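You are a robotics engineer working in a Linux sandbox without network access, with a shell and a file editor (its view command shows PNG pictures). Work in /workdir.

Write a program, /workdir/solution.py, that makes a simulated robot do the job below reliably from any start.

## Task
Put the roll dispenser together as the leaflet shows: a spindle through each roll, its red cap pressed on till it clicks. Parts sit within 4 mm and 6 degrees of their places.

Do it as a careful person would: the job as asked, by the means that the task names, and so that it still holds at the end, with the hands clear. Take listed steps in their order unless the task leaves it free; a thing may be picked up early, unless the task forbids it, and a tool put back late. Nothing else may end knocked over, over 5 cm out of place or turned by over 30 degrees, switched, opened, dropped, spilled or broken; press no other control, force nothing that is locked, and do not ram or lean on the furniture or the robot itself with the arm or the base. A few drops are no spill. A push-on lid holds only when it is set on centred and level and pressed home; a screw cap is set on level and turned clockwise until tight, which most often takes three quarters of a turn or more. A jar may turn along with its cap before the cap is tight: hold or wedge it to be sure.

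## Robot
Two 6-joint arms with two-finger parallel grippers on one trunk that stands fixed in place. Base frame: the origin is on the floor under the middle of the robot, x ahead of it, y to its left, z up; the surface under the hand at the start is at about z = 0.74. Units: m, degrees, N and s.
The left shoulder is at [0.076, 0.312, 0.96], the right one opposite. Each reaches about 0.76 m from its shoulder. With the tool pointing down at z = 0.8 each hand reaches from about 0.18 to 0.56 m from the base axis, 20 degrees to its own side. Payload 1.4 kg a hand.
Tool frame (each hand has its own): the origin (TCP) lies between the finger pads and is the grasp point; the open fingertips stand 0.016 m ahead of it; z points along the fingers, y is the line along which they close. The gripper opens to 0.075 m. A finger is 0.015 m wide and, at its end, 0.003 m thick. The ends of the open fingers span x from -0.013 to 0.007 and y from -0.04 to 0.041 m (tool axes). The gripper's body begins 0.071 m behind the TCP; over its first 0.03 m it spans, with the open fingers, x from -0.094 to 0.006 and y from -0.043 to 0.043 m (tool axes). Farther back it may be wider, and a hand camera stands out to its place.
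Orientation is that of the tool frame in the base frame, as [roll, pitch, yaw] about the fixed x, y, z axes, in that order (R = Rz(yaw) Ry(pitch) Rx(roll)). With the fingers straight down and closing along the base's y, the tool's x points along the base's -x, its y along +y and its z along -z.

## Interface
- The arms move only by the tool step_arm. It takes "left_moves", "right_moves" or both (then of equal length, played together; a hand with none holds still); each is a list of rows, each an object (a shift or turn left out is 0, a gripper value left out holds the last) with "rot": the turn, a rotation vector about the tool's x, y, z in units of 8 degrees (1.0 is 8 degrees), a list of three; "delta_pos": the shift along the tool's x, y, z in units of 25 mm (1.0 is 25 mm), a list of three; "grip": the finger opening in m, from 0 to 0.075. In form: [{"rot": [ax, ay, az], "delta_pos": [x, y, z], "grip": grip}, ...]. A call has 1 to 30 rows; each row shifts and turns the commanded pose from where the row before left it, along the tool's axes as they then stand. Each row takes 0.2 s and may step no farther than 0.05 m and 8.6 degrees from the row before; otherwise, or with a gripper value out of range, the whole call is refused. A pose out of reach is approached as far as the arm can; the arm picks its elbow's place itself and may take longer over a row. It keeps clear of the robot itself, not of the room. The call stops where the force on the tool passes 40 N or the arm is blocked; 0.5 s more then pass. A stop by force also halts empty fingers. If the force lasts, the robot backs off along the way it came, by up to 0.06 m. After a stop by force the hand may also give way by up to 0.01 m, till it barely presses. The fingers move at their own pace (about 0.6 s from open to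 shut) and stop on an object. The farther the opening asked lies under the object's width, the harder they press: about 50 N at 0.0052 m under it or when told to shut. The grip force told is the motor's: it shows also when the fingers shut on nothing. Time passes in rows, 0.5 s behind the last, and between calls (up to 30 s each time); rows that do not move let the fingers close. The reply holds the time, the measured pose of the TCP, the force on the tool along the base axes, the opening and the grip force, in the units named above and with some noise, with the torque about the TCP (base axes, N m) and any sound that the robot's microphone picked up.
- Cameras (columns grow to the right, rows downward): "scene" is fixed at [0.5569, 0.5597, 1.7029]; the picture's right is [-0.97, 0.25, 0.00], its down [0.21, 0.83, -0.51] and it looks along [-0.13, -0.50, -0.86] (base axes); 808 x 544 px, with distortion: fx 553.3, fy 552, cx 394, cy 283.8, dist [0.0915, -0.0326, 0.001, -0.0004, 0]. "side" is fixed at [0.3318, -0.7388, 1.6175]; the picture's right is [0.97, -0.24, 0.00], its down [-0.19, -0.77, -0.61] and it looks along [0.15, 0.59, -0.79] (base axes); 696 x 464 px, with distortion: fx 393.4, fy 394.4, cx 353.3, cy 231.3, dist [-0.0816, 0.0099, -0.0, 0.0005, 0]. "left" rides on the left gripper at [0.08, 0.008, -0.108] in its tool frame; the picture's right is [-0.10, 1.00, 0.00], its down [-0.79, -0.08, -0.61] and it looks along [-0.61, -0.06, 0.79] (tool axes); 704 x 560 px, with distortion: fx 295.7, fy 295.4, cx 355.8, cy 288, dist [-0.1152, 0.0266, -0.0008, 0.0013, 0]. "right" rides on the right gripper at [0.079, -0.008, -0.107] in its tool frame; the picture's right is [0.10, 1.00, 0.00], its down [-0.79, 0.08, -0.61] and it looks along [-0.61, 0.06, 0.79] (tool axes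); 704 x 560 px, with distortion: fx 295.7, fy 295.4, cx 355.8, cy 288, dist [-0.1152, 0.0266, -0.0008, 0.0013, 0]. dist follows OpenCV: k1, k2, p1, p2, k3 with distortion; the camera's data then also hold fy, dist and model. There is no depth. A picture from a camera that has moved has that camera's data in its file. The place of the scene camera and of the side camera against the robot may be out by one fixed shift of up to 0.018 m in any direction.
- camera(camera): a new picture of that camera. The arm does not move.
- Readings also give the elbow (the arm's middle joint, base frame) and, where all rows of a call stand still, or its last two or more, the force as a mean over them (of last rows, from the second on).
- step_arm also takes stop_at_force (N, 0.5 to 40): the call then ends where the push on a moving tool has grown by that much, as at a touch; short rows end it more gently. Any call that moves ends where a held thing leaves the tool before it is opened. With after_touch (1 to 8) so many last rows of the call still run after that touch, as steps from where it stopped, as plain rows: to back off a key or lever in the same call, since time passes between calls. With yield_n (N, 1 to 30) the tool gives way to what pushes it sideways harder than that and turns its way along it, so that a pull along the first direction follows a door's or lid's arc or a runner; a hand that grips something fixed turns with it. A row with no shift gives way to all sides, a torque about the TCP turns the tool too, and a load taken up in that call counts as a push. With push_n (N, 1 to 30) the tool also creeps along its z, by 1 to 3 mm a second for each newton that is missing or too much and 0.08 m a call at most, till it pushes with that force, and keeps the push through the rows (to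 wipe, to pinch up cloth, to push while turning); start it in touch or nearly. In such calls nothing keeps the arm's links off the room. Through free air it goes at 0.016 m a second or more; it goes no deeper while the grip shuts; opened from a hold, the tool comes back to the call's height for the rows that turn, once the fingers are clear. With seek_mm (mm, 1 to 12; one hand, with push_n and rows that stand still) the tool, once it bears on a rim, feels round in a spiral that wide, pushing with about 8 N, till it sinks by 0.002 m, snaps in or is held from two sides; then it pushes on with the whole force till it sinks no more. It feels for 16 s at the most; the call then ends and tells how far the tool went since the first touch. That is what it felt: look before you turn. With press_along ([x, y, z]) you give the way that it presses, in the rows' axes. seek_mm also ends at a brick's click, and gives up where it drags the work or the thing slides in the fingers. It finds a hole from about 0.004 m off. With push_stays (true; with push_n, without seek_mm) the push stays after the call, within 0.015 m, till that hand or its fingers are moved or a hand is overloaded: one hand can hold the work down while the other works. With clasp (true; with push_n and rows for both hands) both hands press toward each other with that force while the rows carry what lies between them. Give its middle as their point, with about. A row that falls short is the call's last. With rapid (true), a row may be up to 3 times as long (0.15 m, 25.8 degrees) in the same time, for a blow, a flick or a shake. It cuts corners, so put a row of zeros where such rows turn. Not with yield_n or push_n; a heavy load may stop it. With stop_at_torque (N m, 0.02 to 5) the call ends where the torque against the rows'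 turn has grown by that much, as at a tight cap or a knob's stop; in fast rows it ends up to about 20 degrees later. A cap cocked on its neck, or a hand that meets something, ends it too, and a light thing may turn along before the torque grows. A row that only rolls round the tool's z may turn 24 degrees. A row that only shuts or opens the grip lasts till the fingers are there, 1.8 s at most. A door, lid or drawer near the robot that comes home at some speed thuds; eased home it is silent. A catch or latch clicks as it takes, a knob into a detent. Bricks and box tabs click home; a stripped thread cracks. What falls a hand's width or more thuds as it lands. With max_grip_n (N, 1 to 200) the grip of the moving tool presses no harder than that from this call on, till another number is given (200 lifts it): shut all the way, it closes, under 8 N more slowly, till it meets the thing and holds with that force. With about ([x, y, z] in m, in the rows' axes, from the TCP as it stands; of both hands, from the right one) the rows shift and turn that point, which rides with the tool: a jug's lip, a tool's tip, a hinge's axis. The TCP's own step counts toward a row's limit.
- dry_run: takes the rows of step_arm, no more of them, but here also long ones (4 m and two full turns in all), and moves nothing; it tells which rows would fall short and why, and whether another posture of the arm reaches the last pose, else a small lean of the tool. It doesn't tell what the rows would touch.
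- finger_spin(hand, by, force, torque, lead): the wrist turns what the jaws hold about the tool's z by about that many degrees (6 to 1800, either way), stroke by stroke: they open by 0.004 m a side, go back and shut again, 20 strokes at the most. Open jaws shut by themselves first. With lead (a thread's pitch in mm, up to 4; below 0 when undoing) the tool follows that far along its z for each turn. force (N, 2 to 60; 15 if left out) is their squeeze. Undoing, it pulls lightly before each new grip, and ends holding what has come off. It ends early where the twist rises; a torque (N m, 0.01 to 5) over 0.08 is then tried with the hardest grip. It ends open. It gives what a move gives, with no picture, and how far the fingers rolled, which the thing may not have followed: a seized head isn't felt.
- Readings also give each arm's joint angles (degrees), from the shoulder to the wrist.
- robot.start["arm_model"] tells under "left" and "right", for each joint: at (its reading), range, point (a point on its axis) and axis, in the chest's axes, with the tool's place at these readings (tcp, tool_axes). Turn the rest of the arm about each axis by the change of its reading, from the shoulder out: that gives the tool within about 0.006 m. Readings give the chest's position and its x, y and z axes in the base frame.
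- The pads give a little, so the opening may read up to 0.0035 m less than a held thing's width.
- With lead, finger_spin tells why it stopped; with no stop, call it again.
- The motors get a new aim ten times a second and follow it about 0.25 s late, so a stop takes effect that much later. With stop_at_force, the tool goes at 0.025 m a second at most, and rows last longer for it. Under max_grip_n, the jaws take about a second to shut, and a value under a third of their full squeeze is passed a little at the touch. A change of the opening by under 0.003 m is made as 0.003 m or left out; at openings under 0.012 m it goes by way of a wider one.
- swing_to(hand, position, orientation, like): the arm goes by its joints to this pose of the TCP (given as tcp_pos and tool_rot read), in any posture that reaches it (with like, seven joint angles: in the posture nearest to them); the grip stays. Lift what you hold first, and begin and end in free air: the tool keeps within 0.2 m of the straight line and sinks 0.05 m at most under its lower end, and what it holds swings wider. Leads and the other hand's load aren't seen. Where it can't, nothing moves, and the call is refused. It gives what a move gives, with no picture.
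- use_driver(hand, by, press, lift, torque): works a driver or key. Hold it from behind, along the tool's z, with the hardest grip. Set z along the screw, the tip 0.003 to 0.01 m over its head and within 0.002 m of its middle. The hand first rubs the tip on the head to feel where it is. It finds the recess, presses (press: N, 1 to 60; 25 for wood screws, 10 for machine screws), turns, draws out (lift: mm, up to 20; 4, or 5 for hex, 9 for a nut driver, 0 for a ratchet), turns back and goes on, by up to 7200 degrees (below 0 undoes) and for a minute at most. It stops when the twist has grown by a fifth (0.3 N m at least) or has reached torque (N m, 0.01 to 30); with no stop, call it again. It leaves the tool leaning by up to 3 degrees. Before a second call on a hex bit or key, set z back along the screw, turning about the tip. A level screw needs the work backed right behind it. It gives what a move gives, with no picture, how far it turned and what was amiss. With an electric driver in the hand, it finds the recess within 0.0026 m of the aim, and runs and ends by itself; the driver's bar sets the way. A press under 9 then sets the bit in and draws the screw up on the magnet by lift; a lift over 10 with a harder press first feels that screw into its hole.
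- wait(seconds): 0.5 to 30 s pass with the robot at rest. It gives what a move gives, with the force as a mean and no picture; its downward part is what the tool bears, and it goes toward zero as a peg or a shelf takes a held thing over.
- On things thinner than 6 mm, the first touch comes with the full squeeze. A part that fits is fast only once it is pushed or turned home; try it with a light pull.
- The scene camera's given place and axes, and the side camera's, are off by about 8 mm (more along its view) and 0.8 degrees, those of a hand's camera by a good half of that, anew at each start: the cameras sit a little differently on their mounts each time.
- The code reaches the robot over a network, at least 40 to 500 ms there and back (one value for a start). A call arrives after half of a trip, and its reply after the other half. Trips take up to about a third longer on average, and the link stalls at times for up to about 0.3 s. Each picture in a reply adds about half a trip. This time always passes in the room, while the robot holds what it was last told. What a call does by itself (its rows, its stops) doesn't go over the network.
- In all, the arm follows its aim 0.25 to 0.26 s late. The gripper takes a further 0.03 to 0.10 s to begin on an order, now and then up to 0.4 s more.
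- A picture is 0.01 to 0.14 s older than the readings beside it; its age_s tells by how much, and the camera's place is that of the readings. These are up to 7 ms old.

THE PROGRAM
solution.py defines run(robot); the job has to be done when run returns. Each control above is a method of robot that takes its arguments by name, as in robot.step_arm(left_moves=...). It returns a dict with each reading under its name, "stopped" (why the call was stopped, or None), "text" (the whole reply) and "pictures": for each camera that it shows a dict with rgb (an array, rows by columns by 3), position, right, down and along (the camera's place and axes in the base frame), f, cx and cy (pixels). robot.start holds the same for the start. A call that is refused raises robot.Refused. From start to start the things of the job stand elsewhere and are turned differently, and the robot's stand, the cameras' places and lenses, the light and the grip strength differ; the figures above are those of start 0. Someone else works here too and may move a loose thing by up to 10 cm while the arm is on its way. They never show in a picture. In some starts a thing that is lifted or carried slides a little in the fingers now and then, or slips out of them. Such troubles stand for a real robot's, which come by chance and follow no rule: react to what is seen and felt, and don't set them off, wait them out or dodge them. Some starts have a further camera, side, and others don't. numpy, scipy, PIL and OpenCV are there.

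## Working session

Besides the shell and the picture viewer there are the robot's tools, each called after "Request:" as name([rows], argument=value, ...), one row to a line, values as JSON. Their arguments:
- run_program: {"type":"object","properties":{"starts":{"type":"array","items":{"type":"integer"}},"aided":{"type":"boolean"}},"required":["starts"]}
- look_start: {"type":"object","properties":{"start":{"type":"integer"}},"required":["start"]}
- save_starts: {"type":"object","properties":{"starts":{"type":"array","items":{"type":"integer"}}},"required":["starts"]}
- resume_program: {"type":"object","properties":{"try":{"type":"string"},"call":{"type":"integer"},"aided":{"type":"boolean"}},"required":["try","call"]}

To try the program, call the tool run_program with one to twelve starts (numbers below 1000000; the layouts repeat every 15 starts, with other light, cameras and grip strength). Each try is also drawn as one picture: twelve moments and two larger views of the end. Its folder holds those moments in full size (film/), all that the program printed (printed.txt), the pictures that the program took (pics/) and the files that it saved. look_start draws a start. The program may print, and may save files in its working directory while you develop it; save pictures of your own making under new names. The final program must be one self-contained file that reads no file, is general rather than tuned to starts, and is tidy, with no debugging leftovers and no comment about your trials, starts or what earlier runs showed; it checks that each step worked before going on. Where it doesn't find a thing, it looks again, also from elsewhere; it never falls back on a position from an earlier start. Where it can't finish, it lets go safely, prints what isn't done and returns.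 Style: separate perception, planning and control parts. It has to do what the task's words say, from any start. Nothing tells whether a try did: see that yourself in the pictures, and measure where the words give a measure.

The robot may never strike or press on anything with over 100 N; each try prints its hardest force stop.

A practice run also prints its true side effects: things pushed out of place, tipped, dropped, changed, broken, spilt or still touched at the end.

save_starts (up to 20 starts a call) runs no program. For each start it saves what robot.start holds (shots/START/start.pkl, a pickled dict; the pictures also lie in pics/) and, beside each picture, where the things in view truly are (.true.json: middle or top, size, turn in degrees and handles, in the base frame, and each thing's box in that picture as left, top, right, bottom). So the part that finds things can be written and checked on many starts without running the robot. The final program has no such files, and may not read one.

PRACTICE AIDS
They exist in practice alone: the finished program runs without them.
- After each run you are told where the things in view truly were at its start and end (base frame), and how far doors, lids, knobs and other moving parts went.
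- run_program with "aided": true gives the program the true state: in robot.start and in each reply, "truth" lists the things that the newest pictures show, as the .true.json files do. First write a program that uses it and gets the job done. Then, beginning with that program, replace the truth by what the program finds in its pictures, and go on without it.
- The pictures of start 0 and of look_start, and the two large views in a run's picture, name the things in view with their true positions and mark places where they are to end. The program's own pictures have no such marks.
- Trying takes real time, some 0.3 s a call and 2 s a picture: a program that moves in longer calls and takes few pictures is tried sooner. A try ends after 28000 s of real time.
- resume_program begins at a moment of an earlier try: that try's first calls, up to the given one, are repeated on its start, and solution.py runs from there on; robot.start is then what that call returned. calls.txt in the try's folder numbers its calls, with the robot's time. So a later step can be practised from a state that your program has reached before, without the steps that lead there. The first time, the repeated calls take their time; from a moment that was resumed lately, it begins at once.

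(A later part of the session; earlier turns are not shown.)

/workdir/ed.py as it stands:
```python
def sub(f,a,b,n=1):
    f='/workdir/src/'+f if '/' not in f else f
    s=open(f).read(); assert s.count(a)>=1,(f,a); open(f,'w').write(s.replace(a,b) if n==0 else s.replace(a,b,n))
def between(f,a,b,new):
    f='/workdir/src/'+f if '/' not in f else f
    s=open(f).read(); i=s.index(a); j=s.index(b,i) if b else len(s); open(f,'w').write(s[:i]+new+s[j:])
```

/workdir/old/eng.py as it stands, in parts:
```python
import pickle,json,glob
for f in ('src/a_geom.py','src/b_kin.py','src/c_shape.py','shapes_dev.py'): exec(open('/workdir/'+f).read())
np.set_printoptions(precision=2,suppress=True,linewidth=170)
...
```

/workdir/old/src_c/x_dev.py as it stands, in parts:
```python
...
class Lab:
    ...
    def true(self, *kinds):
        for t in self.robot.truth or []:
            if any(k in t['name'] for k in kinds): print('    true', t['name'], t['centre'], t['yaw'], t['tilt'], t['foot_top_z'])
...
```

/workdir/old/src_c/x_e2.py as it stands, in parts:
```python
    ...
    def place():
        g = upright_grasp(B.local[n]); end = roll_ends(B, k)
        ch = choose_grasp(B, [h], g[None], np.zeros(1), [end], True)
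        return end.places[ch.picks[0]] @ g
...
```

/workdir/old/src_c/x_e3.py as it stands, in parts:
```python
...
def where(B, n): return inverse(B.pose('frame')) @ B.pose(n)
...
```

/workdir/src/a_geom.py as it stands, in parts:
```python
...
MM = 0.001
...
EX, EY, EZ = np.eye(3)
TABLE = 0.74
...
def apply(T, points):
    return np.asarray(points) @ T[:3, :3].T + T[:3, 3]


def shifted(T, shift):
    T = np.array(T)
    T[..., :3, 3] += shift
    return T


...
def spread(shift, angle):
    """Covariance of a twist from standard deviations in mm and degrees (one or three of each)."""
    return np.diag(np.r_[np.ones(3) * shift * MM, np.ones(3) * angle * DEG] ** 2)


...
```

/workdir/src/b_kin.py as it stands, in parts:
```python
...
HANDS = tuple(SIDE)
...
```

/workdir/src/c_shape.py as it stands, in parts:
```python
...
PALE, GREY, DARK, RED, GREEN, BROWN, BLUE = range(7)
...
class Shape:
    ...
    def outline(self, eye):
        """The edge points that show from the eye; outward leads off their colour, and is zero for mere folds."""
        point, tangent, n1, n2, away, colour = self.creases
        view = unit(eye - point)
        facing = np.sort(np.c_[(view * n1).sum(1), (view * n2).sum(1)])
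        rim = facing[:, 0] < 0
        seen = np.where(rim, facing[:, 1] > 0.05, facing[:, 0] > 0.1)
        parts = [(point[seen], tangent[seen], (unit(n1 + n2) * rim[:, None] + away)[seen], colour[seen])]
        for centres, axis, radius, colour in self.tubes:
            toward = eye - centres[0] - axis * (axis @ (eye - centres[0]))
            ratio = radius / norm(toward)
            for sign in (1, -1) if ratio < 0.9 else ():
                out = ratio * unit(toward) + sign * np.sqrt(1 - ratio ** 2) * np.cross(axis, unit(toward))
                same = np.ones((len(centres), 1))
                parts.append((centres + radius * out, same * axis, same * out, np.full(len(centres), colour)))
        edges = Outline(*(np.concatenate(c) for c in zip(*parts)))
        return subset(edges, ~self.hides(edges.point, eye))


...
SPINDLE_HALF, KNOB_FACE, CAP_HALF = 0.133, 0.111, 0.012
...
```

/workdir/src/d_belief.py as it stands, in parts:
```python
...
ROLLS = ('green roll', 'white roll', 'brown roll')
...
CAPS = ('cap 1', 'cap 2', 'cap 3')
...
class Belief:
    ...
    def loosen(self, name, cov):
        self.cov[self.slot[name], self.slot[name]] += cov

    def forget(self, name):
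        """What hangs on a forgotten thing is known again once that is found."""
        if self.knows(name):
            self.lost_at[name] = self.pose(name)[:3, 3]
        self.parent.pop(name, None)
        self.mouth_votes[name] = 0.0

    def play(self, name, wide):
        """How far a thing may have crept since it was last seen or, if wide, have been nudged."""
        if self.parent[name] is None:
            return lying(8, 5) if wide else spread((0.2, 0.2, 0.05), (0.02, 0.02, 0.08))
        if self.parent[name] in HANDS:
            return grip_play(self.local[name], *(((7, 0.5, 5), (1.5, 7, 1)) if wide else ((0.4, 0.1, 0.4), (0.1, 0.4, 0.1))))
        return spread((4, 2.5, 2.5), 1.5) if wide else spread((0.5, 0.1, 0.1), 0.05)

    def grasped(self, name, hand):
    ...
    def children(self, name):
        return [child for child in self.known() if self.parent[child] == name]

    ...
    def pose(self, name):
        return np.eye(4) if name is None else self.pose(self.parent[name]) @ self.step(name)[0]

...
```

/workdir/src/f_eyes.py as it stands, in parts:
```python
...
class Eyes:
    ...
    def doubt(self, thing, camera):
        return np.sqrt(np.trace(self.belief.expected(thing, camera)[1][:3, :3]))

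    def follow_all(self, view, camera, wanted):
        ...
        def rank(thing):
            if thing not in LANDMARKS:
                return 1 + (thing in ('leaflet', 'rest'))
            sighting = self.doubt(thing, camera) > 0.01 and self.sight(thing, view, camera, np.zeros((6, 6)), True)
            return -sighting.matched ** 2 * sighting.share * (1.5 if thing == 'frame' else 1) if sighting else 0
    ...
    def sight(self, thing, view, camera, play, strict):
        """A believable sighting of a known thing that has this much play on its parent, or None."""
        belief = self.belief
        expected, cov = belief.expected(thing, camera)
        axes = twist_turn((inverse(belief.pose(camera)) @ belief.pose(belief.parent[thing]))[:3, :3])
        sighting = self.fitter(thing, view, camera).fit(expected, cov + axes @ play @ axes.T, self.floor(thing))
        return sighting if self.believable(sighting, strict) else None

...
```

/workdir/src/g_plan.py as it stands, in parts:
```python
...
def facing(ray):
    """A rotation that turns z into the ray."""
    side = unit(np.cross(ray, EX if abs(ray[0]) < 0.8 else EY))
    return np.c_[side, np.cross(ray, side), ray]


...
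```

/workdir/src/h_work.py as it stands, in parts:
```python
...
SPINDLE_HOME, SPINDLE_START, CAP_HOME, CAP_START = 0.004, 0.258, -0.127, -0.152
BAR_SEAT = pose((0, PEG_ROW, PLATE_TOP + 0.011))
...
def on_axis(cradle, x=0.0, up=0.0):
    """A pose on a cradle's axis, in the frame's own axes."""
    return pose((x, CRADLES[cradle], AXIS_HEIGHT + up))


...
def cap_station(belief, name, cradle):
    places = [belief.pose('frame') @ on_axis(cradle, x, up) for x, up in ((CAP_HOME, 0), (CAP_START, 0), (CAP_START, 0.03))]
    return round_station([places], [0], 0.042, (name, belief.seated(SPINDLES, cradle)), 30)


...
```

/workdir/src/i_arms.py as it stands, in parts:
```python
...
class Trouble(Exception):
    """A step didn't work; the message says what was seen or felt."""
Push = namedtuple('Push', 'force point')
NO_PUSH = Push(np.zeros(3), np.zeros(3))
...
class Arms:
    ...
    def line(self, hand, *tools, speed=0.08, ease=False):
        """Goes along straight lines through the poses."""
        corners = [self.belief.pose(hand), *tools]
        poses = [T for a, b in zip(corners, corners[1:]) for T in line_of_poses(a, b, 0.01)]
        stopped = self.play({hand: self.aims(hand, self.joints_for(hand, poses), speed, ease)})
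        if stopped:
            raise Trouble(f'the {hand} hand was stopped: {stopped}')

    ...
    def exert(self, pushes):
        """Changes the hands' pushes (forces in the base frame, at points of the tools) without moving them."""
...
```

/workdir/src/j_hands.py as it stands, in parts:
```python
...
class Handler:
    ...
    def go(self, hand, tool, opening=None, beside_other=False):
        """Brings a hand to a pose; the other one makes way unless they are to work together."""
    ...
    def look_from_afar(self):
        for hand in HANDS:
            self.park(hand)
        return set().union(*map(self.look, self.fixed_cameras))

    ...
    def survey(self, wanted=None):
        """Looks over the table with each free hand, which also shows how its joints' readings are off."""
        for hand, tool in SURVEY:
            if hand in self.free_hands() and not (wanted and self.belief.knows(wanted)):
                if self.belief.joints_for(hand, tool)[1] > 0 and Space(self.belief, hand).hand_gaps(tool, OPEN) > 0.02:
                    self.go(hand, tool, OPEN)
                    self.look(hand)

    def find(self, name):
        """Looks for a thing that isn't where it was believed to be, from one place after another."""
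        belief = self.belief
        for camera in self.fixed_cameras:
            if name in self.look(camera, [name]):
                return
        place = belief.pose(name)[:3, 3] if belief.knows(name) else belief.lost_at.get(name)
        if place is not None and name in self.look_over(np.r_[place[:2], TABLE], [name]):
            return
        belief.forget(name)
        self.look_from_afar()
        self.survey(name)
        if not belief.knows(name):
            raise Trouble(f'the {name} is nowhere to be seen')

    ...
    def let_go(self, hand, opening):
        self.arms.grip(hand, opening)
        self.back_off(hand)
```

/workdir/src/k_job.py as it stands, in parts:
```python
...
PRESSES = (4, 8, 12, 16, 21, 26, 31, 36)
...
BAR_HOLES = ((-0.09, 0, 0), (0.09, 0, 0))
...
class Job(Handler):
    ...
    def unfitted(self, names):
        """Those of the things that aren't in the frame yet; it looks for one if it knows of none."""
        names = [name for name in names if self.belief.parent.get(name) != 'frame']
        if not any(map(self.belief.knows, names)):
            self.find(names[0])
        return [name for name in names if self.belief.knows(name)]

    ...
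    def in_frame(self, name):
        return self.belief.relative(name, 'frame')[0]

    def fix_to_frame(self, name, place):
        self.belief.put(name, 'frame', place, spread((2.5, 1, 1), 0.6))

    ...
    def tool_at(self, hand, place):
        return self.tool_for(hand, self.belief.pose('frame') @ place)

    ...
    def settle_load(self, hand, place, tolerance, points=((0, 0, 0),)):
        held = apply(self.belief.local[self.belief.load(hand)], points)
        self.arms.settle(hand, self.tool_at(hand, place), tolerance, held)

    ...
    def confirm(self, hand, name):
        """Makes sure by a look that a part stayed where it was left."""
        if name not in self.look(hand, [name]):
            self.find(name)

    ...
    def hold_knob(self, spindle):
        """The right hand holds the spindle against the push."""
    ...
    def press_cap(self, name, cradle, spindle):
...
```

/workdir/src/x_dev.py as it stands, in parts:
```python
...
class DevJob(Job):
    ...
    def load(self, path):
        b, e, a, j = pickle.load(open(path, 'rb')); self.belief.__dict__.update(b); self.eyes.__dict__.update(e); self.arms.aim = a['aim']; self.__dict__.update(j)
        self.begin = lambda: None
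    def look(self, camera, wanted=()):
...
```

```bash
cd /workdir; cat src/k_job.py
```

```text
# ======================================================================================
# The job
# ======================================================================================
FRAME_SHARE = 7.5
PRESSES = (4, 8, 12, 16, 21, 26, 31, 36)
SPINDLE_ENDS = ((-SPINDLE_HALF, 0, 0), (KNOB_FACE, 0, 0))
BAR_HOLES = ((-0.09, 0, 0), (0.09, 0, 0))
Step = namedtuple('Step', 'title work')


class Job(Handler):
    """Does the leaflet's steps in their order, always the first one that isn't done."""

    def __init__(self, robot):
        super().__init__(robot)
        self.site, self.centred = None, dict.fromkeys(ROLLS, 0)

    def open_steps(self):
        belief, steps = self.belief, []
        if not self.frame_is_placed():
            steps.append(Step('setting up the frame', self.place_frame))
        for cradle, name in enumerate(ROLLS):
            if not belief.seated([name], cradle):
                steps.append(Step(f'laying in the {name}', functools.partial(self.seat_roll, cradle)))
            elif abs(belief.local[name][0, 3]) > 2.5 * MM and self.centred[name] < 3:
                steps.append(Step(f'centring the {name}', functools.partial(self.centre_roll, cradle)))
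        for names, work in ((SPINDLES, self.fit_spindle), (CAPS, self.fit_cap)):
            steps += [Step(f'fitting {name}', work) for name in names[3 - len(self.open_cradles(names)):]]
        if belief.parent.get('bar') != 'frame':
            steps.append(Step('fitting the guide bar', self.fit_bar))
        return steps

    def open_cradles(self, names):
        return [cradle for cradle in range(3) if not self.belief.seated(names, cradle)]

    def unfitted(self, names):
        """Those of the things that aren't in the frame yet; it looks for one if it knows of none."""
        names = [name for name in names if self.belief.parent.get(name) != 'frame']
        if not any(map(self.belief.knows, names)):
            self.find(names[0])
        return [name for name in names if self.belief.knows(name)]

    def run(self):
        failures, checked = {}, False
        self.attempt(self.begin)
        for _ in range(60):
            steps = self.open_steps()
            step = steps[0] if steps else Step('the last look', self.inspect)
            if checked and not steps or failures.get(step.title, 0) > 5:
                break
            worked = self.attempt(step.work)
            failures[step.title] = failures.get(step.title, 0) + (not worked)
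            checked = worked and not steps
        self.clear_hands()
        left = [step.title for step in self.open_steps()]
        print('Not done: ' + ', '.join(left) if left else 'The dispenser is put together.')

    def attempt(self, work):
        """Returns whether the work went through; if not, the hands are free and clear again."""
        try:
            if work != self.begin:
                self.need('frame')
            work()
            return True
        except Trouble as trouble:
            self.recover(trouble)
            return False

    def begin(self):
        for camera in (*self.fixed_cameras, *HANDS):
            picture = self.robot.start['pictures'][camera]
            self.eyes.see(camera, picture, self.arms.reading(camera) if camera in HANDS else None)
        self.look_from_afar()
        self.survey()
        self.look_from_afar()
        self.need('frame', 'rest', *ROLLS, 'bar', *CAPS)

    def inspect(self):
        self.look_over(self.belief.pose('frame')[:3, 3])
        self.look_from_afar()

    def recover(self, trouble):
        print(f'Trying again: {trouble}')
        self.clear_hands()
        for camera in self.fixed_cameras:
            self.look(camera)

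    def clear_hands(self):
        """Lays down what the hands hold and takes them out of the way, as far as that works."""
        for action, hand in itertools.product((self.empty_hand, self.park), HANDS):
            try:
                action(hand)
            except Trouble as trouble:
                print(f'While clearing the hands: {trouble}')

    def empty_hand(self, hand):
        belief, name = self.belief, self.belief.load(hand)
        self.arms.exert({hand: NO_PUSH})
        if name and name != 'frame' and belief.knows('frame'):
            try:
                return self.lay_down(hand, spot_station(belief, name, [belief.pose('frame')]))
            except Trouble:
                name = belief.load(hand)
        if name:
            self.set_down_here(hand, name)
        if belief.opening[hand] < 0.05 or belief.pose(hand)[2, 3] < TABLE + 0.07:
            self.let_go(hand, float(np.clip(belief.opening[hand] + 0.012, 0.042, OPEN)))
        return None

    def set_down_here(self, hand, name):
        """Lowers the load till it touches what is under it."""
        belief, start = self.belief, self.belief.pose(hand)
        drop = belief.pose(name)[2, 3] - stance(name)[2, 3]
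        belief.forget(name)
        for depth in np.arange(0.01, drop + 0.01, 0.01):
            self.arms.line(hand, shifted(start, EZ * -min(depth, drop)), speed=0.05)
            if self.arms.miss(hand, shifted(start, EZ * -min(depth, drop))) > 5 * MM:
                break

    def in_frame(self, name):
        return self.belief.relative(name, 'frame')[0]

    def fix_to_frame(self, name, place):
        self.belief.put(name, 'frame', place, spread((2.5, 1, 1), 0.6))

    def line_up(self, hand, place, camera, points=((0, 0, 0),), **options):
        """Brings the load to a place on the frame, till the camera shows it there."""
        belief, checked = self.belief, False
        for _ in range(4):
            self.go(hand, self.tool_at(hand, place), **options)
            if 'frame' not in self.look(camera, ['frame']) and not checked:
                self.find('frame')
                checked = True
            self.need('frame')
            if self.load_miss(hand, place, points) < 0.008:
                return self.settle_load(hand, place, 1.5 * MM, points)
        raise Trouble(f'the {belief.load(hand)} does not line up with the frame')

    def tool_at(self, hand, place):
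        return self.tool_for(hand, self.belief.pose('frame') @ place)

    def load_miss(self, hand, place, points=((0, 0, 0),)):
        """How far the worst of these points of the load is from where the place on the frame would have it."""
        return norm(apply(self.in_frame(self.belief.load(hand)), points) - apply(place, points), axis=1).max()

    def settle_load(self, hand, place, tolerance, points=((0, 0, 0),)):
        held = apply(self.belief.local[self.belief.load(hand)], points)
        self.arms.settle(hand, self.tool_at(hand, place), tolerance, held)

    def route_on_frame(self, hand, station):
        return inverse(self.belief.pose('frame')) @ self.route(hand, station)

    # ---- the frame ----
    def frame_is_placed(self):
        if self.site is None or not self.belief.knows('frame'):
            return False
        twist = twist_between(self.site, self.belief.pose('frame'))
        return bool(self.belief.children('frame')) or norm(twist[:2]) < 0.03 and abs(twist[5]) < 8 * DEG

    def place_frame(self):
        """Brings the frame nearer to its site, or shifts a thing that is in its way."""
        belief = self.belief
        if self.site is None:
            self.site = belief.pose('frame') if belief.children('frame') else choose_site(belief)
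            return
        slide = plan_slide(belief, self.site)
        if slide.in_the_way:
            self.shift(slide.in_the_way[0], slide.way)
            return
        hand = self.take('frame', *FITTING['frame'], lambda: [slide_station(plan_slide(belief, self.site))])
        slide = plan_slide(belief, self.site)
        grasp = hand and belief.relative(hand, 'frame')[0]
        choice = hand and not slide.in_the_way and keep_grasp(belief, hand, grasp, [slide_station(slide)])
        if not choice:
            self.site = None
            raise Trouble('the frame cannot be slid to its site')
        self.slide_frame(hand, slide_station(slide).places[choice.picks[0], ::-1])

    def slide_frame(self, hand, way):
        """The hand bears most of the weight, while the far edge stays on the table."""
        belief, arms = self.belief, self.arms
        belief.grasped('frame', hand)
        local = belief.local['frame']
        tools = way @ inverse(local)
        arms.exert({hand: Push(EZ * FRAME_SHARE, local[:3, 3] * (0, 0.55, 0))})
        arms.line(hand, *shifted(tools, EZ * 0.003), speed=0.06)
        arms.settle(hand, shifted(tools[-1], EZ * 0.003), 4 * MM, TOOL_POINTS)
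        arms.exert({hand: NO_PUSH})
        arms.line(hand, flat_pose(0, 0, tools[-1, 2, 3] - belief.pose(hand)[2, 3], 0) @ belief.pose(hand), ease=True)
        belief.laid_down('frame')
        self.let_go(hand, HOLDS['frame'].opening)
        self.confirm(hand, 'frame')

    # ---- the rolls ----
    def seat_roll(self, cradle):
        belief, arms, name = self.belief, self.arms, ROLLS[cradle]

        def station():
            return seat_station(belief, name, on_axis(cradle, up=0.002))
        hand = self.fetch(name, lambda: [station()])
        seat, above = self.route_on_frame(hand, station())
        self.line_up(hand, above, hand, ((-0.1, 0, 0), (0.1, 0, 0)))
        for height, speed in ((0.022, 0.06), (0.008, 0.05), (-0.002, 0.04)):
            arms.line(hand, self.tool_at(hand, shifted(seat, EZ * height)), speed=speed)
            if self.load_miss(hand, shifted(seat, EZ * height), ((-0.1, 0, 0), (0.1, 0, 0))) > 9 * MM:
                arms.line(hand, self.tool_at(hand, above))
                raise Trouble(f'the {name} does not go down into its cradle')
        self.leave_roll(hand, cradle)

    def leave_roll(self, hand, cradle):
        name = ROLLS[cradle]
        self.fix_to_frame(name, on_axis(cradle, self.in_frame(name)[0, 3]))
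        self.let_go(hand, 0.053)
        self.confirm(hand, name)

    def confirm(self, hand, name):
        """Makes sure by a look that a part stayed where it was left."""
        if name not in self.look(hand, [name]):
            self.find(name)

    def centre_roll(self, cradle):
        belief, name = self.belief, ROLLS[cradle]
        self.centred[name] += 1
        hand = self.take(name, *FITTING[name], lambda: [])
        if hand:
            way = belief.pose('frame')[:3, 0] * -belief.local[name][0, 3]
            belief.grasped(name, hand)
            tool = shifted(belief.pose(hand), way + EZ * 0.5 * MM)
            self.arms.line(hand, tool, speed=0.02)
            self.arms.settle(hand, tool, 1 * MM)
            self.leave_roll(hand, cradle)

    # ---- the spindles ----
    def choose_part(self, names, station):
        """The part and the cradle that go together most easily; where none do, it makes room."""
        belief = self.belief
        for _ in range(4):
            parts = self.unfitted(names)
            pairs = list(itertools.product(parts, self.open_cradles(names)))
            choices = [choose_grasp(belief, *FITTING[name], [pick_station(belief, name), station(belief, name, cradle)])
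                       for name, cradle in pairs]
            if any(choices):
                return min(zip(choices, pairs), key=lambda entry: entry[0].cost if entry[0] else np.inf)[1]
            frame = belief.pose('frame')
            blocking = [name for name in loose_things(belief) + belief.children('rest') if in_lanes(belief, frame, name)]
            targets = [station(belief, parts[0], cradle) for cradle in self.open_cradles(names)]
            targets = [target for target in targets if choose_grasp(belief, *FITTING[parts[0]], [target])]
            if targets:
                self.shift(parts[0], [frame], targets[:1])
            elif blocking:
                self.shift(blocking[0], [frame])
        raise Trouble(f'the {names[0].split()[0]}s cannot be brought to the frame')

    def fit_spindle(self):
        belief = self.belief
        name, cradle = self.choose_part(SPINDLES, lane_station)
        self.fetch(name, lambda: [lane_station(belief, name, cradle)])
        lane = self.route_on_frame('right', lane_station(belief, name, cradle))
        self.watch_lane(lane)
        self.line_up('right', shifted(lane[-1], EZ * 0.005), 'left', SPINDLE_ENDS, beside_other=True)
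        try:
            self.push_in(lane)
        except Trouble:
            if belief.load('right'):
                self.draw_out(lane)
            raise
        self.fix_to_frame(name, on_axis(cradle, self.in_frame(name)[0, 3]))
        self.let_go('right', 0.042)
        self.confirm('right', name)

    def watch_lane(self, lane):
        """The left hand's camera looks along the rolls from the caps' side."""
        frame = self.belief.pose('frame')
        targets = apply(frame, [(x, y, AXIS_HEIGHT) for x in (0.113, 0.36, 0.0) for y in (CRADLES[1], CRADLES[0], CRADLES[2])])
        rays = downward(heading(frame) + np.array([-25, -12, 0, 12, 25]) * DEG, (48, 55, 62))
        postures = self.belief.joints_for('right', [self.belief.pose('right'), self.tool_at('right', lane[0])])[0]
        view = plan_view(self.belief, ['left'], targets, rays, (0.26, 0.3), postures)
        if view is None:
            raise Trouble('the left hand finds no place to watch from')
        self.go(*view, OPEN, beside_other=True)

    def slide(self, *places, speed):
        """Moves the spindle along; returns whether it got to the last place."""
        self.arms.line('right', *(self.tool_at('right', place) for place in places), speed=speed)
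        ends = apply(self.in_frame(self.belief.load('right')), SPINDLE_ENDS) - apply(places[-1], SPINDLE_ENDS)
        return ends[1, 0] < 4.5 * MM and norm(ends[0, 1:]) < 9 * MM

    def pass_wall(self, before, beyond):
        """Brings the tip through a wall's slot; where it bumps, it backs off, looks and aims a little aside."""
        for aside, up in ((0, 0), (0, 3), (3.5, 1.5), (-3.5, 1.5), (0, -3), (0, 6)):
            self.look('left')
            start, end = (with_tip_moved(place, np.array([0, aside, up]) * MM) for place in (before, beyond))
            self.settle_load('right', start, 1.5 * MM, SPINDLE_ENDS)
            if self.slide(end, speed=0.025):
                return
            self.arms.line('right', self.tool_at('right', before), speed=0.04, ease=True)
        raise Trouble('the spindle does not go through the wall')

    def push_in(self, lane):
        home, far_slot, before_far_slot, *inside, near_slot, start, _ = lane
        self.slide(start, speed=0.05)
        self.pass_wall(start, near_slot)
        if not self.slide(*inside[::-1], before_far_slot, speed=0.07):
            raise Trouble('the spindle sticks in the roll')
        self.pass_wall(before_far_slot, far_slot)
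        if not self.slide(shifted(home, EX * -0.001), speed=0.025):
            raise Trouble('the spindle does not go home')

    def draw_out(self, lane):
        x = self.in_frame(self.belief.load('right'))[0, 3]
        self.slide(*(place for place in lane[:-1] if place[0, 3] > x), lane[-1], speed=0.06)

    # ---- the caps ----
    def fit_cap(self):
        belief, arms = self.belief, self.arms
        for name in self.unfitted(CAPS):
            self.tell_mouth(name)
        name, cradle = self.choose_part(CAPS, cap_station)
        spindle = belief.seated(SPINDLES, cradle)
        self.fetch(name, lambda: [cap_station(belief, name, cradle)])
        self.hold_knob(spindle)
        try:
            self.press_cap(name, cradle, spindle)
        finally:
            arms.exert(dict.fromkeys(HANDS, NO_PUSH))
            self.let_go('right', 0.042)
        self.confirm('left', name)

    def tell_mouth(self, name):
        """Looks at a cap's end till it is plain which end is open."""
        belief = self.belief
        for tilts in ((50, 60), (35, 45), (55, 65)):
            if belief.knows(name) and belief.mouth_votes[name] < 0.6:
                cap = belief.pose(name)
                azimuths = heading(cap) + np.array([-20, 0, 20, 160, 180, 200]) * DEG
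                self.look_at([cap[:3, 3]], downward(azimuths, tilts), [name])

    def hold_knob(self, spindle):
        """The right hand holds the spindle against the push."""
        belief = self.belief

        def plan(last):
            stations = [pick_station(belief, spindle)]
            return choose_grasp(belief, ['right'], KNOB_GRASPS, stations) or choose_grasp(belief, ['right'], KNOB_GRASPS, stations, True)
        ready = self.approach(spindle, plan)
        if ready is None:
            raise Trouble('the right hand cannot reach the knob')
        self.close_in(*ready, spindle)
        belief.loosen(spindle, spread((1, 0.7, 0.7), 0.3))

    def press_cap(self, name, cradle, spindle):
        belief, arms = self.belief, self.arms
        home, start, above = self.route_on_frame('left', cap_station(belief, name, cradle))
        self.go('left', self.tool_at('left', above), beside_other=True)
        for aside, up in ((0, 0), (0, 0), (0, 2.5), (0, -2.5), (2.5, 0), (-2.5, 0)):
            arms.line('left', self.tool_at('left', start), speed=0.05, ease=True)
            self.look('left')
            tip = apply(self.in_frame(spindle), SPINDLE_ENDS[0]) + np.array([0, aside, up]) * MM
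            near, on = (pose(tip + EX * x, home[:3, :3]) for x in (-CAP_HALF - 0.006, -0.001))
            arms.line('left', self.tool_at('left', near), speed=0.03)
            self.settle_load('left', near, 0.8 * MM)
            if self.push_on(name, on):
                self.fix_to_frame(name, on_axis(cradle, self.in_frame(spindle)[0, 3] + CAP_HOME - SPINDLE_HOME))
                self.let_go('left', 0.042)
                return
        arms.line('left', self.tool_at('left', start), self.tool_at('left', above), speed=0.05, ease=True)
        raise Trouble('the cap does not click on')

    def push_on(self, name, place):
        """Slides the cap onto the tip and presses ever harder; returns whether it clicked."""
        belief, arms = self.belief, self.arms
        clicks, knob, axis = arms.clicks, belief.pose('right')[:3, 3], belief.pose('frame')[:3, 0]
        arms.line('left', self.tool_at('left', place), speed=0.02)
        short = place[0, 3] - self.in_frame(name)[0, 3] + (belief.pose('right')[:3, 3] - knob) @ axis
        for force in PRESSES if short < 5 * MM else ():
            if arms.clicks > clicks:
                break
            if arms.exert({'left': Push(axis * force, belief.local[name][:3, 3]), 'right': Push(-axis * force, np.zeros(3))}):
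                break
        arms.exert(dict.fromkeys(HANDS, NO_PUSH))
        return arms.clicks > clicks

    # ---- the guide bar ----
    def fit_bar(self):
        belief, arms = self.belief, self.arms
        hand = self.fetch('bar', lambda: [seat_station(belief, 'bar', BAR_SEAT)])
        seat, above = self.route_on_frame(hand, seat_station(belief, 'bar', BAR_SEAT))
        self.line_up(hand, above, hand, BAR_HOLES)
        for x, y in ((0, 0), (0, 0), (2.5, 0), (-2.5, 0), (0, 2.5), (0, -2.5)):
            near, over, on = (shifted(seat, np.array([x, y, z]) * MM) for z in (26, 21, 7))
            arms.line(hand, self.tool_at(hand, near), speed=0.05, ease=True)
            self.look(hand)
            arms.line(hand, self.tool_at(hand, over), speed=0.03)
            self.settle_load(hand, over, 0.8 * MM, BAR_HOLES)
            arms.line(hand, self.tool_at(hand, on), speed=0.025)
            if (apply(self.in_frame('bar'), BAR_HOLES)[:, 2] < on[2, 3] + 5 * MM).all():
                arms.line(hand, self.tool_at(hand, shifted(on, EZ * -0.009)), speed=0.025)
                self.fix_to_frame('bar', BAR_SEAT)
                self.let_go(hand, 0.026)
                return self.confirm(hand, 'bar')
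        arms.line(hand, self.tool_at(hand, above), ease=True)
        raise Trouble('the guide bar does not go onto its pegs')
```

```bash
cd /workdir; cp -r src old/src_e; cat > e1.py <<'EOF'
from ed import *
sub('c_shape.py',"seen = np.where(rim, facing[:, 1] > 0.05, facing[:, 0] > 0.1)","seen = np.where(rim, facing[:, 1] > 0.05, (facing[:, 0] > 0.1) & (colour != DARK))")
sub('f_eyes.py',"sighting = self.doubt(thing, camera) > 0.01 and self.sight(thing, view, camera, np.zeros((6, 6)), True)",
 "sighting = self.sight(thing, view, camera, np.zeros((6, 6)), self.doubt(thing, camera) > 0.01)")
sub('d_belief.py',"""        return spread((4, 2.5, 2.5), 1.5) if wide else spread((0.5, 0.1, 0.1), 0.05)
""","""        if wide:
            return spread((5, 0.5, 0.5), 0.3) if name in (*ROLLS, 'bar') else spread((4, 2, 2), 1.0)
        return spread((0.5, 0.1, 0.1), 0.05)
""")
sub('j_hands.py',"""            return
        belief.forget(name)
        self.look_from_afar()
        self.survey(name)""","""            return
        if belief.parent.get(name) == 'frame':
            return
        belief.forget(name)
        self.look_from_afar()
        self.survey(name)""")
sub('j_hands.py',"""        \"\"\"Looks for a thing that isn't where it was believed to be, from one place after another.\"\"\"
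""","""        \"\"\"Looks for a thing that isn't where it was believed to be, from one place after another.

        A part on the frame counts as there till a picture shows its place empty.
        \"\"\"
""")
sub('k_job.py',"""            if 'frame' not in self.look(camera, ['frame']) and not checked:""",
"""            if not self.look(camera, ['frame']) & {'frame', *belief.children('frame')} and not checked:""")
sub('k_job.py',"""        self.fix_to_frame(name, on_axis(cradle, self.in_frame(name)[0, 3]))
        self.let_go('right', 0.042)
""","""        self.fix_to_frame(name, on_axis(cradle, self.in_frame(name)[0, 3]))
        belief.loosen(ROLLS[cradle], spread((3, 0, 0), 0))
        self.let_go('right', 0.042)
""")
sub('k_job.py',"""    def route_on_frame(self""","""    def feel_for(self, hand, across, is_in):
        \"\"\"Rubs a load that bears on a rim round in ever wider circles, till it is in.\"\"\"
        for radius in (2.5 * MM, 4.5 * MM):
            if not is_in():
                tool, angles = self.belief.pose(hand), np.arange(13) * np.pi / 6
                circle = np.c_[np.cos(angles), np.sin(angles)] @ self.belief.pose('frame')[:3, across].T * radius
                self.arms.line(hand, *(shifted(tool, shift) for shift in circle), tool, speed=0.025)

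    def route_on_frame(self""")
sub('k_job.py',"""        if belief.opening[hand] < 0.05 or belief.pose(hand)[2, 3] < TABLE + 0.07:""","""        if name or belief.pose(hand)[2, 3] < TABLE + 0.075:""")
between('k_job.py',"        self.hold_knob(spindle)\n","    def tell_mouth","""        self.hold_knob(spindle)
        clicked = self.press_cap(name, cradle, spindle)
        self.let_go('right', 0.042)
        if not clicked:
            raise Trouble('the cap does not click on')
        self.confirm('left', name)

""")
sub('k_job.py',"""        belief, arms = self.belief, self.arms
        for name in self.unfitted(CAPS):""","""        belief = self.belief
        for name in self.unfitted(CAPS):""")
between('k_job.py',"    def press_cap(","    # ---- the guide bar","""    def press_cap(self, name, cradle, spindle):
        \"\"\"Returns whether the cap clicked on; the left hand has then let go of it.\"\"\"
        belief, arms = self.belief, self.arms
        home, start, above = self.route_on_frame('left', cap_station(belief, name, cradle))
        self.go('left', self.tool_at('left', above), beside_other=True)
        for aside, up in ((0, 0), (0, 0), (0, 3), (0, -3), (3, 0), (-3, 0)):
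            arms.line('left', self.tool_at('left', start), speed=0.05, ease=True)
            self.look('left')
            x = self.in_frame(spindle)[0, 3]
            tip = on_axis(cradle, x - SPINDLE_HALF)[:3, 3] + np.array([0, aside, up]) * MM
            near, on = (pose(tip + EX * way, home[:3, :3]) for way in (-CAP_HALF - 0.006, -0.001))
            arms.line('left', self.tool_at('left', near), speed=0.03)
            self.settle_load('left', near, 0.8 * MM)
            if self.push_on(name, on):
                self.fix_to_frame(name, on_axis(cradle, x + CAP_HOME - SPINDLE_HOME))
                self.let_go('left', 0.042)
                return True
        arms.line('left', self.tool_at('left', start), self.tool_at('left', above), speed=0.05, ease=True)
        return False

    def push_on(self, name, place):
        \"\"\"Slides the cap onto the tip and presses ever harder; returns whether it clicked.\"\"\"
        belief, arms = self.belief, self.arms
        clicks, knob, axis = arms.clicks, belief.pose('right')[:3, 3], belief.pose('frame')[:3, 0]

        def shortfall():
            return place[0, 3] - self.in_frame(name)[0, 3] + (belief.pose('right')[:3, 3] - knob) @ axis
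        arms.line('left', self.tool_at('left', place), speed=0.02)
        self.feel_for('left', [1, 2], lambda: shortfall() < 4.5 * MM)
        for force in PRESSES if shortfall() < 6.5 * MM else ():
            pushes = {'left': Push(axis * force, belief.local[name][:3, 3]), 'right': Push(-axis * force, np.zeros(3))}
            if arms.clicks > clicks or arms.exert(pushes):
                break
        arms.exert(dict.fromkeys(HANDS, NO_PUSH))
        return arms.clicks > clicks

""")
between('k_job.py',"        for x, y in ((0, 0), (0, 0), (2.5, 0)",None,"""
        def height():
            return apply(self.in_frame('bar'), BAR_HOLES)[:, 2].max() - seat[2, 3]
        for x, y in ((0, 0), (0, 0), (3, 0), (-3, 0), (0, 3), (0, -3)):
            near, over, on = (shifted(seat, np.array([x, y, z]) * MM) for z in (26, 21, 5))
            arms.line(hand, self.tool_at(hand, near), speed=0.05, ease=True)
            self.look(hand)
            arms.line(hand, self.tool_at(hand, over), speed=0.03)
            self.settle_load(hand, over, 0.8 * MM, BAR_HOLES)
            arms.line(hand, self.tool_at(hand, on), speed=0.025)
            self.feel_for(hand, [0, 1], lambda: height() < 10.5 * MM)
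            if height() < 10.5 * MM:
                arms.line(hand, shifted(belief.pose(hand), EZ * -(height() + 0.002)), speed=0.025)
                self.look(hand)
                if height() < 7 * MM:
                    self.fix_to_frame('bar', BAR_SEAT)
                    self.let_go(hand, 0.026)
                    return self.confirm(hand, 'bar')
        arms.line(hand, self.tool_at(hand, above), ease=True)
        raise Trouble('the guide bar does not go onto its pegs')
""")
EOF
python3 e1.py && python3 build.py x_dev.py && cat fall.sh && cat rl.py && grep -n "BAR\|bar" runs/*010*/*/trace.txt 2>/dev/null | head -5; ls runs runs/* | head -40; df -h /workdir | tail -1
```

```text
#!/bin/bash
# usage: fall.sh [jitter]
j=${1:-0}
(python3 fake.py 0 0.$j 2.$j 4.$j 6.$j 8.$j 10.$j 12.$j > f0.txt 2>&1 ) & python3 fake.py 0 1.$j 3.$j 5.$j 7.$j 9.$j 11.$j 13.$j 14.$j > f1.txt 2>&1; wait; grep -hv "put together" f0.txt f1.txt | cut -c1-330 | uniq -c
# replay a look: rl.py run call [who] ; draws before/after
from dev import *
run,call=sys.argv[1],int(sys.argv[2]); who=sys.argv[3].split(',') if len(sys.argv)>3 else True
d=glob.glob(f'runs/{run}*')[0]
def entry(d,call):
    f=open(d+'/log.pkl','rb')
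    for k in range(call+1): e=pickle.load(f)
    return e
name,kw,r=entry(d,call); cam=kw['camera']; p=r['pictures'][cam]
B,E=load_state(f'{d}/pre{call}.pkl'); wanted=pickle.load(open(f'{d}/pre{call}.pkl','rb'))[-1]
chatty(E,who)
t=time.time(); seen=E.see(cam,p,None,wanted); print(seen,'%.1f'%(time.time()-t))
for n in B.children('frame'): print(n,B.local[n][:3,3]/MM)
cv2.imwrite('v/a.png',drawn(B,E,cam,p,z=float(os.environ.get('Z',1.6))))
runs:
002_start4
003_start4
004_start2
005_start7
006_start7
007_start7
008_start13
009_start13
010_start13
010_start7

runs/002_start4:
pics

runs/003_start4:
calls.txt
film
film.png
log.pkl
pics
printed.txt
solution.py

runs/004_start2:
calls.txt
film
film.png
log.pkl
pics
printed.txt
solution.py

runs/005_start7:
atframe.pkl
calls.txt
film
film.png
log.pkl
moved.pkl
/dev/vda        252G  2.3G   79G   3% /
```

```bash
cd /workdir; time ./fall.sh 1
```

```text
      1 == 0: t 458 calls 223 pics 54 compute 19 (worst 11.9) real~22 min frame [350.  40.] -84 takes 15 
      1 == 2: t 427 calls 209 pics 51 compute 14 (worst 7.9) real~21 min frame [335.  80.] -96 takes 14 {('fit_bar', 'bar', 'frame'): -0.9}
      1 == 4: t 479 calls 235 pics 57 compute 16 (worst 7.8) real~23 min frame [ 440. -160.] -90 takes 16 
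      1 == 6: t 451 calls 219 pics 54 compute 13 (worst 6.2) real~22 min frame [365. 240.] -72 takes 15 {('fit_bar', 'bar', 'frame'): -0.9}
      1 == 8: t 518 calls 256 pics 62 compute 21 (worst 7.6) real~25 min frame [425. 340.] -108 takes 18 
      1 == 10: t 538 calls 258 pics 63 compute 19 (worst 6.8) real~26 min frame [350. 360.] -90 takes 18 
      1 == 12: t 418 calls 209 pics 51 compute 12 (worst 7.3) real~21 min frame [500. 100.] -84 takes 14 
      1 == 1: t 497 calls 244 pics 60 compute 16 (worst 6.7) real~24 min frame [470. 280.] -108 takes 17 
      6 Trying again: the bar is out of reach
      1 Not done: fitting the guide bar
      1 == 3: t 470 calls 231 pics 56 compute 22 (worst 6.9) real~23 min frame [335. 140.] -96 takes 15 
      1 == 5: t 477 calls 222 pics 54 compute 23 (worst 14.8) real~23 min frame [ 380. -140.] -108 takes 15 
      1 == 7: t 460 calls 223 pics 54 compute 13 (worst 6.6) real~22 min frame [410. 100.] -66 takes 15 
      1 == 9: t 448 calls 219 pics 54 compute 15 (worst 8.2) real~22 min frame [380. 120.] -102 takes 15 
      1 == 11: t 487 calls 234 pics 57 compute 22 (worst 13.2) real~24 min frame [ 335. -200.] -102 takes 16 {('shift', 'right', 'table'): -0.2}
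      1 == 13: t 436 calls 221 pics 54 compute 14 (worst 6.9) real~21 min frame [395. 100.] -78 takes 15 {('shift', 'right', 'table'): -0.2}
      1 == 14: t 495 calls 240 pics 57 compute 18 (worst 7.9) real~24 min frame [ 500. -100.] -96 takes 16 {('fit_spindle', 'right', 'left'): -1.1, ('fit_bar', 'bar', 'frame'): -0.7}
real	2m52.897s
user	4m51.558s
sys	0m16.167s
```

```bash
cd /workdir; cat fake.py; python3 - <<'EOF'
import json,glob
for s in (3,):
    for f in glob.glob(f'shots/{s}/pics/*scene*.true.json'):
        for t in json.load(open(f)) if isinstance(json.load(open(f)),list) else json.load(open(f))['things']:
            print({k:v for k,v in t.items() if k in('name','centre','yaw','size')})
EOF
ls shots
```

```text
"""Offline kinematic stand-in for the robot: exercises planner + job logic."""
import sys,os
os.environ['OMP_NUM_THREADS']=os.environ['OPENBLAS_NUM_THREADS']='1'
_argv=sys.argv; __name__='x'
exec(open('/workdir/top.py').read())
import traceback
LEAFLET={0:(.722,-.065,-85),1:(.689,.23,-94),2:(.698,.038,-89),3:(.741,.095,-90),4:(.627,-.284,-88),5:(.732,-.383,-75),6:(.726,.118,-85),7:(.725,-.064,-79),8:(.743,.14,-78),9:(.713,.05,-92),10:(.672,.276,-89),11:(.738,-.239,-83),12:(.769,-.051,-95),13:(.724,.122,-94),14:(.714,-.322,-89)}
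def tops():
    if not os.path.exists('/workdir/tops.pkl'):
        out={}
        for s in range(15):
            st=start_of(s); B,E=fresh(st); E.see('scene',st['pictures']['scene']); out[s]=B.table_top
        pickle.dump(out,open('/workdir/tops.pkl','wb'))
    return pickle.load(open('/workdir/tops.pkl','rb'))
def near(sh,p):
    p=p[((p>sh.low-.007)&(p<sh.high+.007)).all(1)]
    return sh.distance(p).min() if len(p) else 1
class Fake:
    class Refused(Exception): pass
    def __init__(s,start,verbose=0,jitter=0):
        st=start_of(start); s.layout=start%15; s.verbose=verbose; s.rng=np.random.default_rng(start+100*jitter)
        s.P=true_poses(truth(start)); x,y,a=LEAFLET[s.layout]; s.P['leaflet']=flat_pose(x,y,TABLE,a*DEG)
        if jitter:
            D=flat_pose(*s.rng.normal(size=2)*0.008,0,s.rng.normal()*1*DEG); s.P={n:D@T for n,T in s.P.items()}
        for n in s.P:
            if n not in SPINDLES: s.P[n]=flat_pose(*s.P[n][:2,3],0,heading(s.P[n]))@stance(n)
        if s.P['rest'][:3,0]@s.P['spindle 1'][:3,0]<0: s.P['rest']=s.P['rest']@HALF_TURN
        for n,T in zip(SPINDLES,REST_SLOTS): s.P[n]=s.P['rest']@T
        s.P0=dict(s.P)
        s.tool={h:read_pose(st,h) for h in HANDS}; s.aim=dict(s.tool); s.w=dict.fromkeys(HANDS,OPEN); s.held={h:None for h in HANDS}
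        s.t=0; s.pics=0; s.calls=0; s.cpu=time.process_time(); s.compute=0; s.worst=0; s.heard=None; s.clicked=set(); s.on_rest=set(SPINDLES); s.frames=[]
        s.mount={h:inverse(s.tool[h])@pose(st['pictures'][h]['position'],Rotation.from_matrix(np.c_[st['pictures'][h]['right'],st['pictures'][h]['down'],st['pictures'][h]['along']]).as_matrix()) for h in HANDS}
        s.start=s.reply(); s.start['pictures']=dict.fromkeys(('scene','left','right')); s.touch={}; s.pushed={}
    def reply(s):
        r={'time':s.t,'stopped':None,'heard':s.heard}; s.heard=None
        for h in HANDS:
            r[h+'_tcp_pos']=s.tool[h][:3,3]; r[h+'_tool_rot']=Rotation.from_matrix(s.tool[h][:3,:3]).as_euler('xyz',degrees=True); r[h+'_width']=s.w[h]
        s.cpu=time.process_time(); return r
    def enter(s):
        d=time.process_time()-s.cpu; s.compute+=d; s.worst=max(s.worst,d); s.t+=d+0.3; s.calls+=1
        if s.verbose>1 and d>1.5: print('      [compute %.1f]'%d,[f.name for f in traceback.extract_stack()[3:-2]][-5:])
    def wait(s,seconds): s.enter(); s.t+=seconds; return s.reply()
    def camera(s,camera): s.enter(); s.pics+=1; s.t+=0.7; r=s.reply(); r['pictures']={camera:None}; return r
    def step_arm(s,left_moves=None,right_moves=None,max_grip_n=None):
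        s.enter(); M={h:m for h,m in (('left',left_moves),('right',right_moves)) if m}
        n=len(next(iter(M.values()))); assert 1<=n<=30 and all(len(m)==n for m in M.values()); s.t+=0.2*n+0.5
        for k in range(n):
            for h,m in M.items():
                r=m[k]; dp=np.array(r['delta_pos'])*.025; dr=np.array(r['rot'])*8*DEG
                if norm(dp)>0.05 or norm(dr)>8.6*DEG: raise s.Refused('row too long %s %s'%(dp,dr/DEG))
                s.aim[h]=s.aim[h]@pose(dp,turn(dr))
                q=solve_joints(shifted(s.aim[h],-shoulder(h))); q0=q
                for _ in range(4): q=q0-s.job.arms.push_lead(h,q)
                before=s.tool[h]; s.tool[h]=shifted(chain(q)[0],shoulder(h))
                if 'grip' in r: s.grip(h,r['grip'])
                if s.held[h]:
                    name,local=s.held[h]; T=s.tool[h]@local; s.P[name]=T
                    if name in SPINDLES and norm(before[:3,3]-s.tool[h][:3,3])>2*MM: s.on_rest.discard(name)
                if s.w[h]<2*MM:
                    for name in ('bar',*ROLLS):
                        tip=apply(s.tool[h],EZ*.014); d=SH[name].distance(apply(inverse(s.P[name]),tip[None]))[0]
                        if d<0.012 and abs((s.tool[h]-before)[2,3])<1*MM: s.P[name]=shifted(s.P[name],(s.tool[h]-before)[:3,3]*(1,1,0))
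                if k==n-1 or s.job.arms.push[h] is s.pushed.get(h): s.check(h)
        s.pushed=dict(s.job.arms.push)
        if s.held['left'] and s.held['left'][0] in CAPS and norm(s.job.arms.push['left'].force)>10 and s.held['left'][0] not in s.clicked:
            s.clicked.add(s.held['left'][0]); s.heard='snap'
        return s.reply()
    def check(s,h):
        pts,way,_=hand_skin(); W=apply(s.tool[h],pts+s.w[h]*way); load=s.held[h] and s.held[h][0]
        where=[f.name for f in traceback.extract_stack() if f.name.startswith(('fit_','seat_','place_','shift','hook','begin','inspect','recover'))]
        def note(a,b,d):
            if d<0: key=(where[-1] if where else '',a,b); s.touch[key]=min(s.touch.get(key,0),round(float(d)/MM,1))
        note(h,'table',W[:,2].min()-TABLE)
        for n,T in s.P.items():
            if n!=load and norm(T[:3,3]-s.tool[h][:3,3])<0.45: note(h,n,near(SH[n],apply(inverse(T),W)))
        o=OTHER[h]; note(h,o,near(gripper_shape(round(s.w[o]/MM)),apply(inverse(s.tool[o]),W))-0.005)
        if load:
            L=apply(s.P[load],thing_skin(SH[load]))
            for n,T in s.P.items():
                if n!=load and not(load in SPINDLES+CAPS and where[-1] in('fit_spindle','fit_cap') and (n in ROLLS and load in SPINDLES or load in CAPS and n in SPINDLES or load in SPINDLES and n in CAPS)) and norm(T[:3,3]-s.P[load][:3,3])<0.45: note(load,n,near(SH[n],apply(inverse(T),L))+(-5.9*MM if load=='frame' else 3.5*MM))
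    def grip(s,h,g):
        if g>=s.w[h]:
            if s.held[h]:
                name=s.held[h][0]; T=s.P[name]; s.held[h]=None; F=inverse(s.P['frame'])@T
                if name!='frame' and max(abs(F[:2,3]))<0.15 and (max(abs(F[:2,3]))<0.105 or name in CAPS):
                    if name in ROLLS or name=='bar': F[2,3]=AXIS_HEIGHT if name in ROLLS else BAR_SEAT[2,3]
                    if name in CAPS: F[0,3]=CAP_HOME
                    s.P[name]=s.P['frame']@levelled(F)
                else: s.P[name]=flat_pose(*T[:2,3],0,heading(T))@stance(name)
                s.frames.append(topview(s.P,'%d %s %s'%(s.layout,h,name),300))
                if s.verbose: print('   %5.0f %s let go %s at'%(s.t,h,name),(s.P[name][:3,3]/MM).round(),round(heading(s.P[name])/DEG),'lean %.0f'%(np.arccos(min(1,-s.tool[h][2,2]))/DEG))
            s.w[h]=g; return
        s.w[h]=g
        if g==0:
            s.t+=1
            for name,T in s.P.items():
                if name in HOLDS and SH[name].distance(apply(inverse(T),apply(s.tool[h],[(0,0,.006),(0,0,.012),(-.006,0,.006)]))).min()<0.001 and (name!='frame' or not any(norm(s.P[r][:3,3]-T[:3,3])<.1 for r in ROLLS)):
                    s.w[h]=HOLDS[name].width; s.held[h]=(name,inverse(s.tool[h])@T)
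                    if s.verbose: print('   %5.0f %s took %s'%(s.t,h,name),'lean %.0f'%(np.arccos(min(1,-s.tool[h][2,2]))/DEG))
                    break
class FakeEyes:
    def __init__(s,B,R): s.B,s.R=B,R
    def see(s,name,picture,tool=None,wanted=()):
        B,R=s.B,s.R; seen=set(); R.t+=1.2
        if name in HANDS: B.put('camera '+name,name,R.mount[name],spread(1,.1))
        else: B.table_top=TOPS[R.layout]
        for n in THINGS:
            T=R.P[n]
            if name in HANDS:
                p=apply(inverse(R.tool[name]@R.mount[name])@T,SH[n].patches[0][0])
                if ((p[:,2]>0.03)&(abs(p[:,0])<1.3*p[:,2])&(abs(p[:,1])<p[:,2])).mean()<0.3: continue
            par=B.parent.get(n,'rest' if n in R.on_rest and B.knows('rest') else None)
            if not B.knows(par): continue
            B.put(n,par,inverse(B.pose(par))@T,spread(.5,.1)); seen.add(n)
            if n in CAPS: B.mouth_votes[n]+=0.35
        return seen
TOPS=tops()
def trial(start,verbose=0,jitter=0):
    R=Fake(start,verbose,jitter); J=Job(R); R.job=J; J.eyes=FakeEyes(J.belief,R)
    try: J.run()
    except Exception: traceback.print_exc(limit=-4)
    print('== %d: t %.0f calls %d pics %d compute %.0f (worst %.1f) real~%.0f min'%(start,R.t,R.calls,R.pics,R.compute,R.worst,(2.3*R.t+3*R.pics+120)/60),'frame',(R.P['frame'][:2,3]/MM).round(),round(heading(R.P['frame'])/DEG),'takes',len(R.frames),R.touch or '',flush=True)
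    return R,J
if len(_argv)>1 and _argv[0].endswith('fake.py'):
    v=int(_argv[1]); ims=[]
    for a in _argv[2:]:
        R,J=trial(int(a.split('.')[0]),v,int((a+'.0').split('.')[1])); ims+=R.frames if len(_argv)==3 else R.frames[-1:]
    if ims: mont(ims,'/workdir/v/a.png',4,1.0)
{'name': 'dispenser frame', 'centre': [0.506, 0.087, 0.769], 'size': [0.226, 0.208, 0.058], 'yaw': -82.0}
{'name': 'baking paper refill', 'centre': [0.491, 0.339, 0.762], 'size': [0.2, 0.044, 0.044], 'yaw': -90.0}
{'name': 'cling film refill', 'centre': [0.724, 0.385, 0.762], 'size': [0.2, 0.044, 0.044], 'yaw': 4.0}
{'name': 'food bag refill', 'centre': [0.351, 0.334, 0.762], 'size': [0.2, 0.044, 0.044], 'yaw': 161.0}
{'name': 'spindle', 'centre': [0.437, -0.209, 0.761], 'size': [0.028, 0.028, 0.266], 'yaw': 2.0}
{'name': 'spindle', 'centre': [0.497, -0.207, 0.761], 'size': [0.028, 0.028, 0.266], 'yaw': 2.0}
{'name': 'spindle', 'centre': [0.557, -0.205, 0.761], 'size': [0.028, 0.028, 0.266], 'yaw': 2.0}
{'name': 'guide bar', 'centre': [0.723, -0.259, 0.751], 'size': [0.22, 0.02, 0.022], 'yaw': -79.0}
{'name': 'end cap', 'centre': [0.44, 0.494, 0.754], 'size': [0.028, 0.028, 0.024], 'yaw': -30.0}
{'name': 'end cap', 'centre': [0.472, 0.552, 0.754], 'size': [0.028, 0.028, 0.024], 'yaw': 35.0}
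{'name': 'end cap', 'centre': [0.603, 0.529, 0.754], 'size': [0.028, 0.028, 0.024], 'yaw': -7.0}
{'name': 'spindle rest', 'centre': [0.496, -0.196, 0.752], 'size': [0.2, 0.16, 0.024], 'yaw': -88.0}
{'name': 'foil sample', 'centre': [0.298, -0.699, 0.751], 'size': [0.14, 0.034, 0.022], 'yaw': -2.0}
{'name': 'paper sample', 'centre': [0.473, -0.704, 0.751], 'size': [0.14, 0.034, 0.022], 'yaw': 3.0}
0
1
10
11
12
13
14
2
3
4
5
6
7
8
9
```

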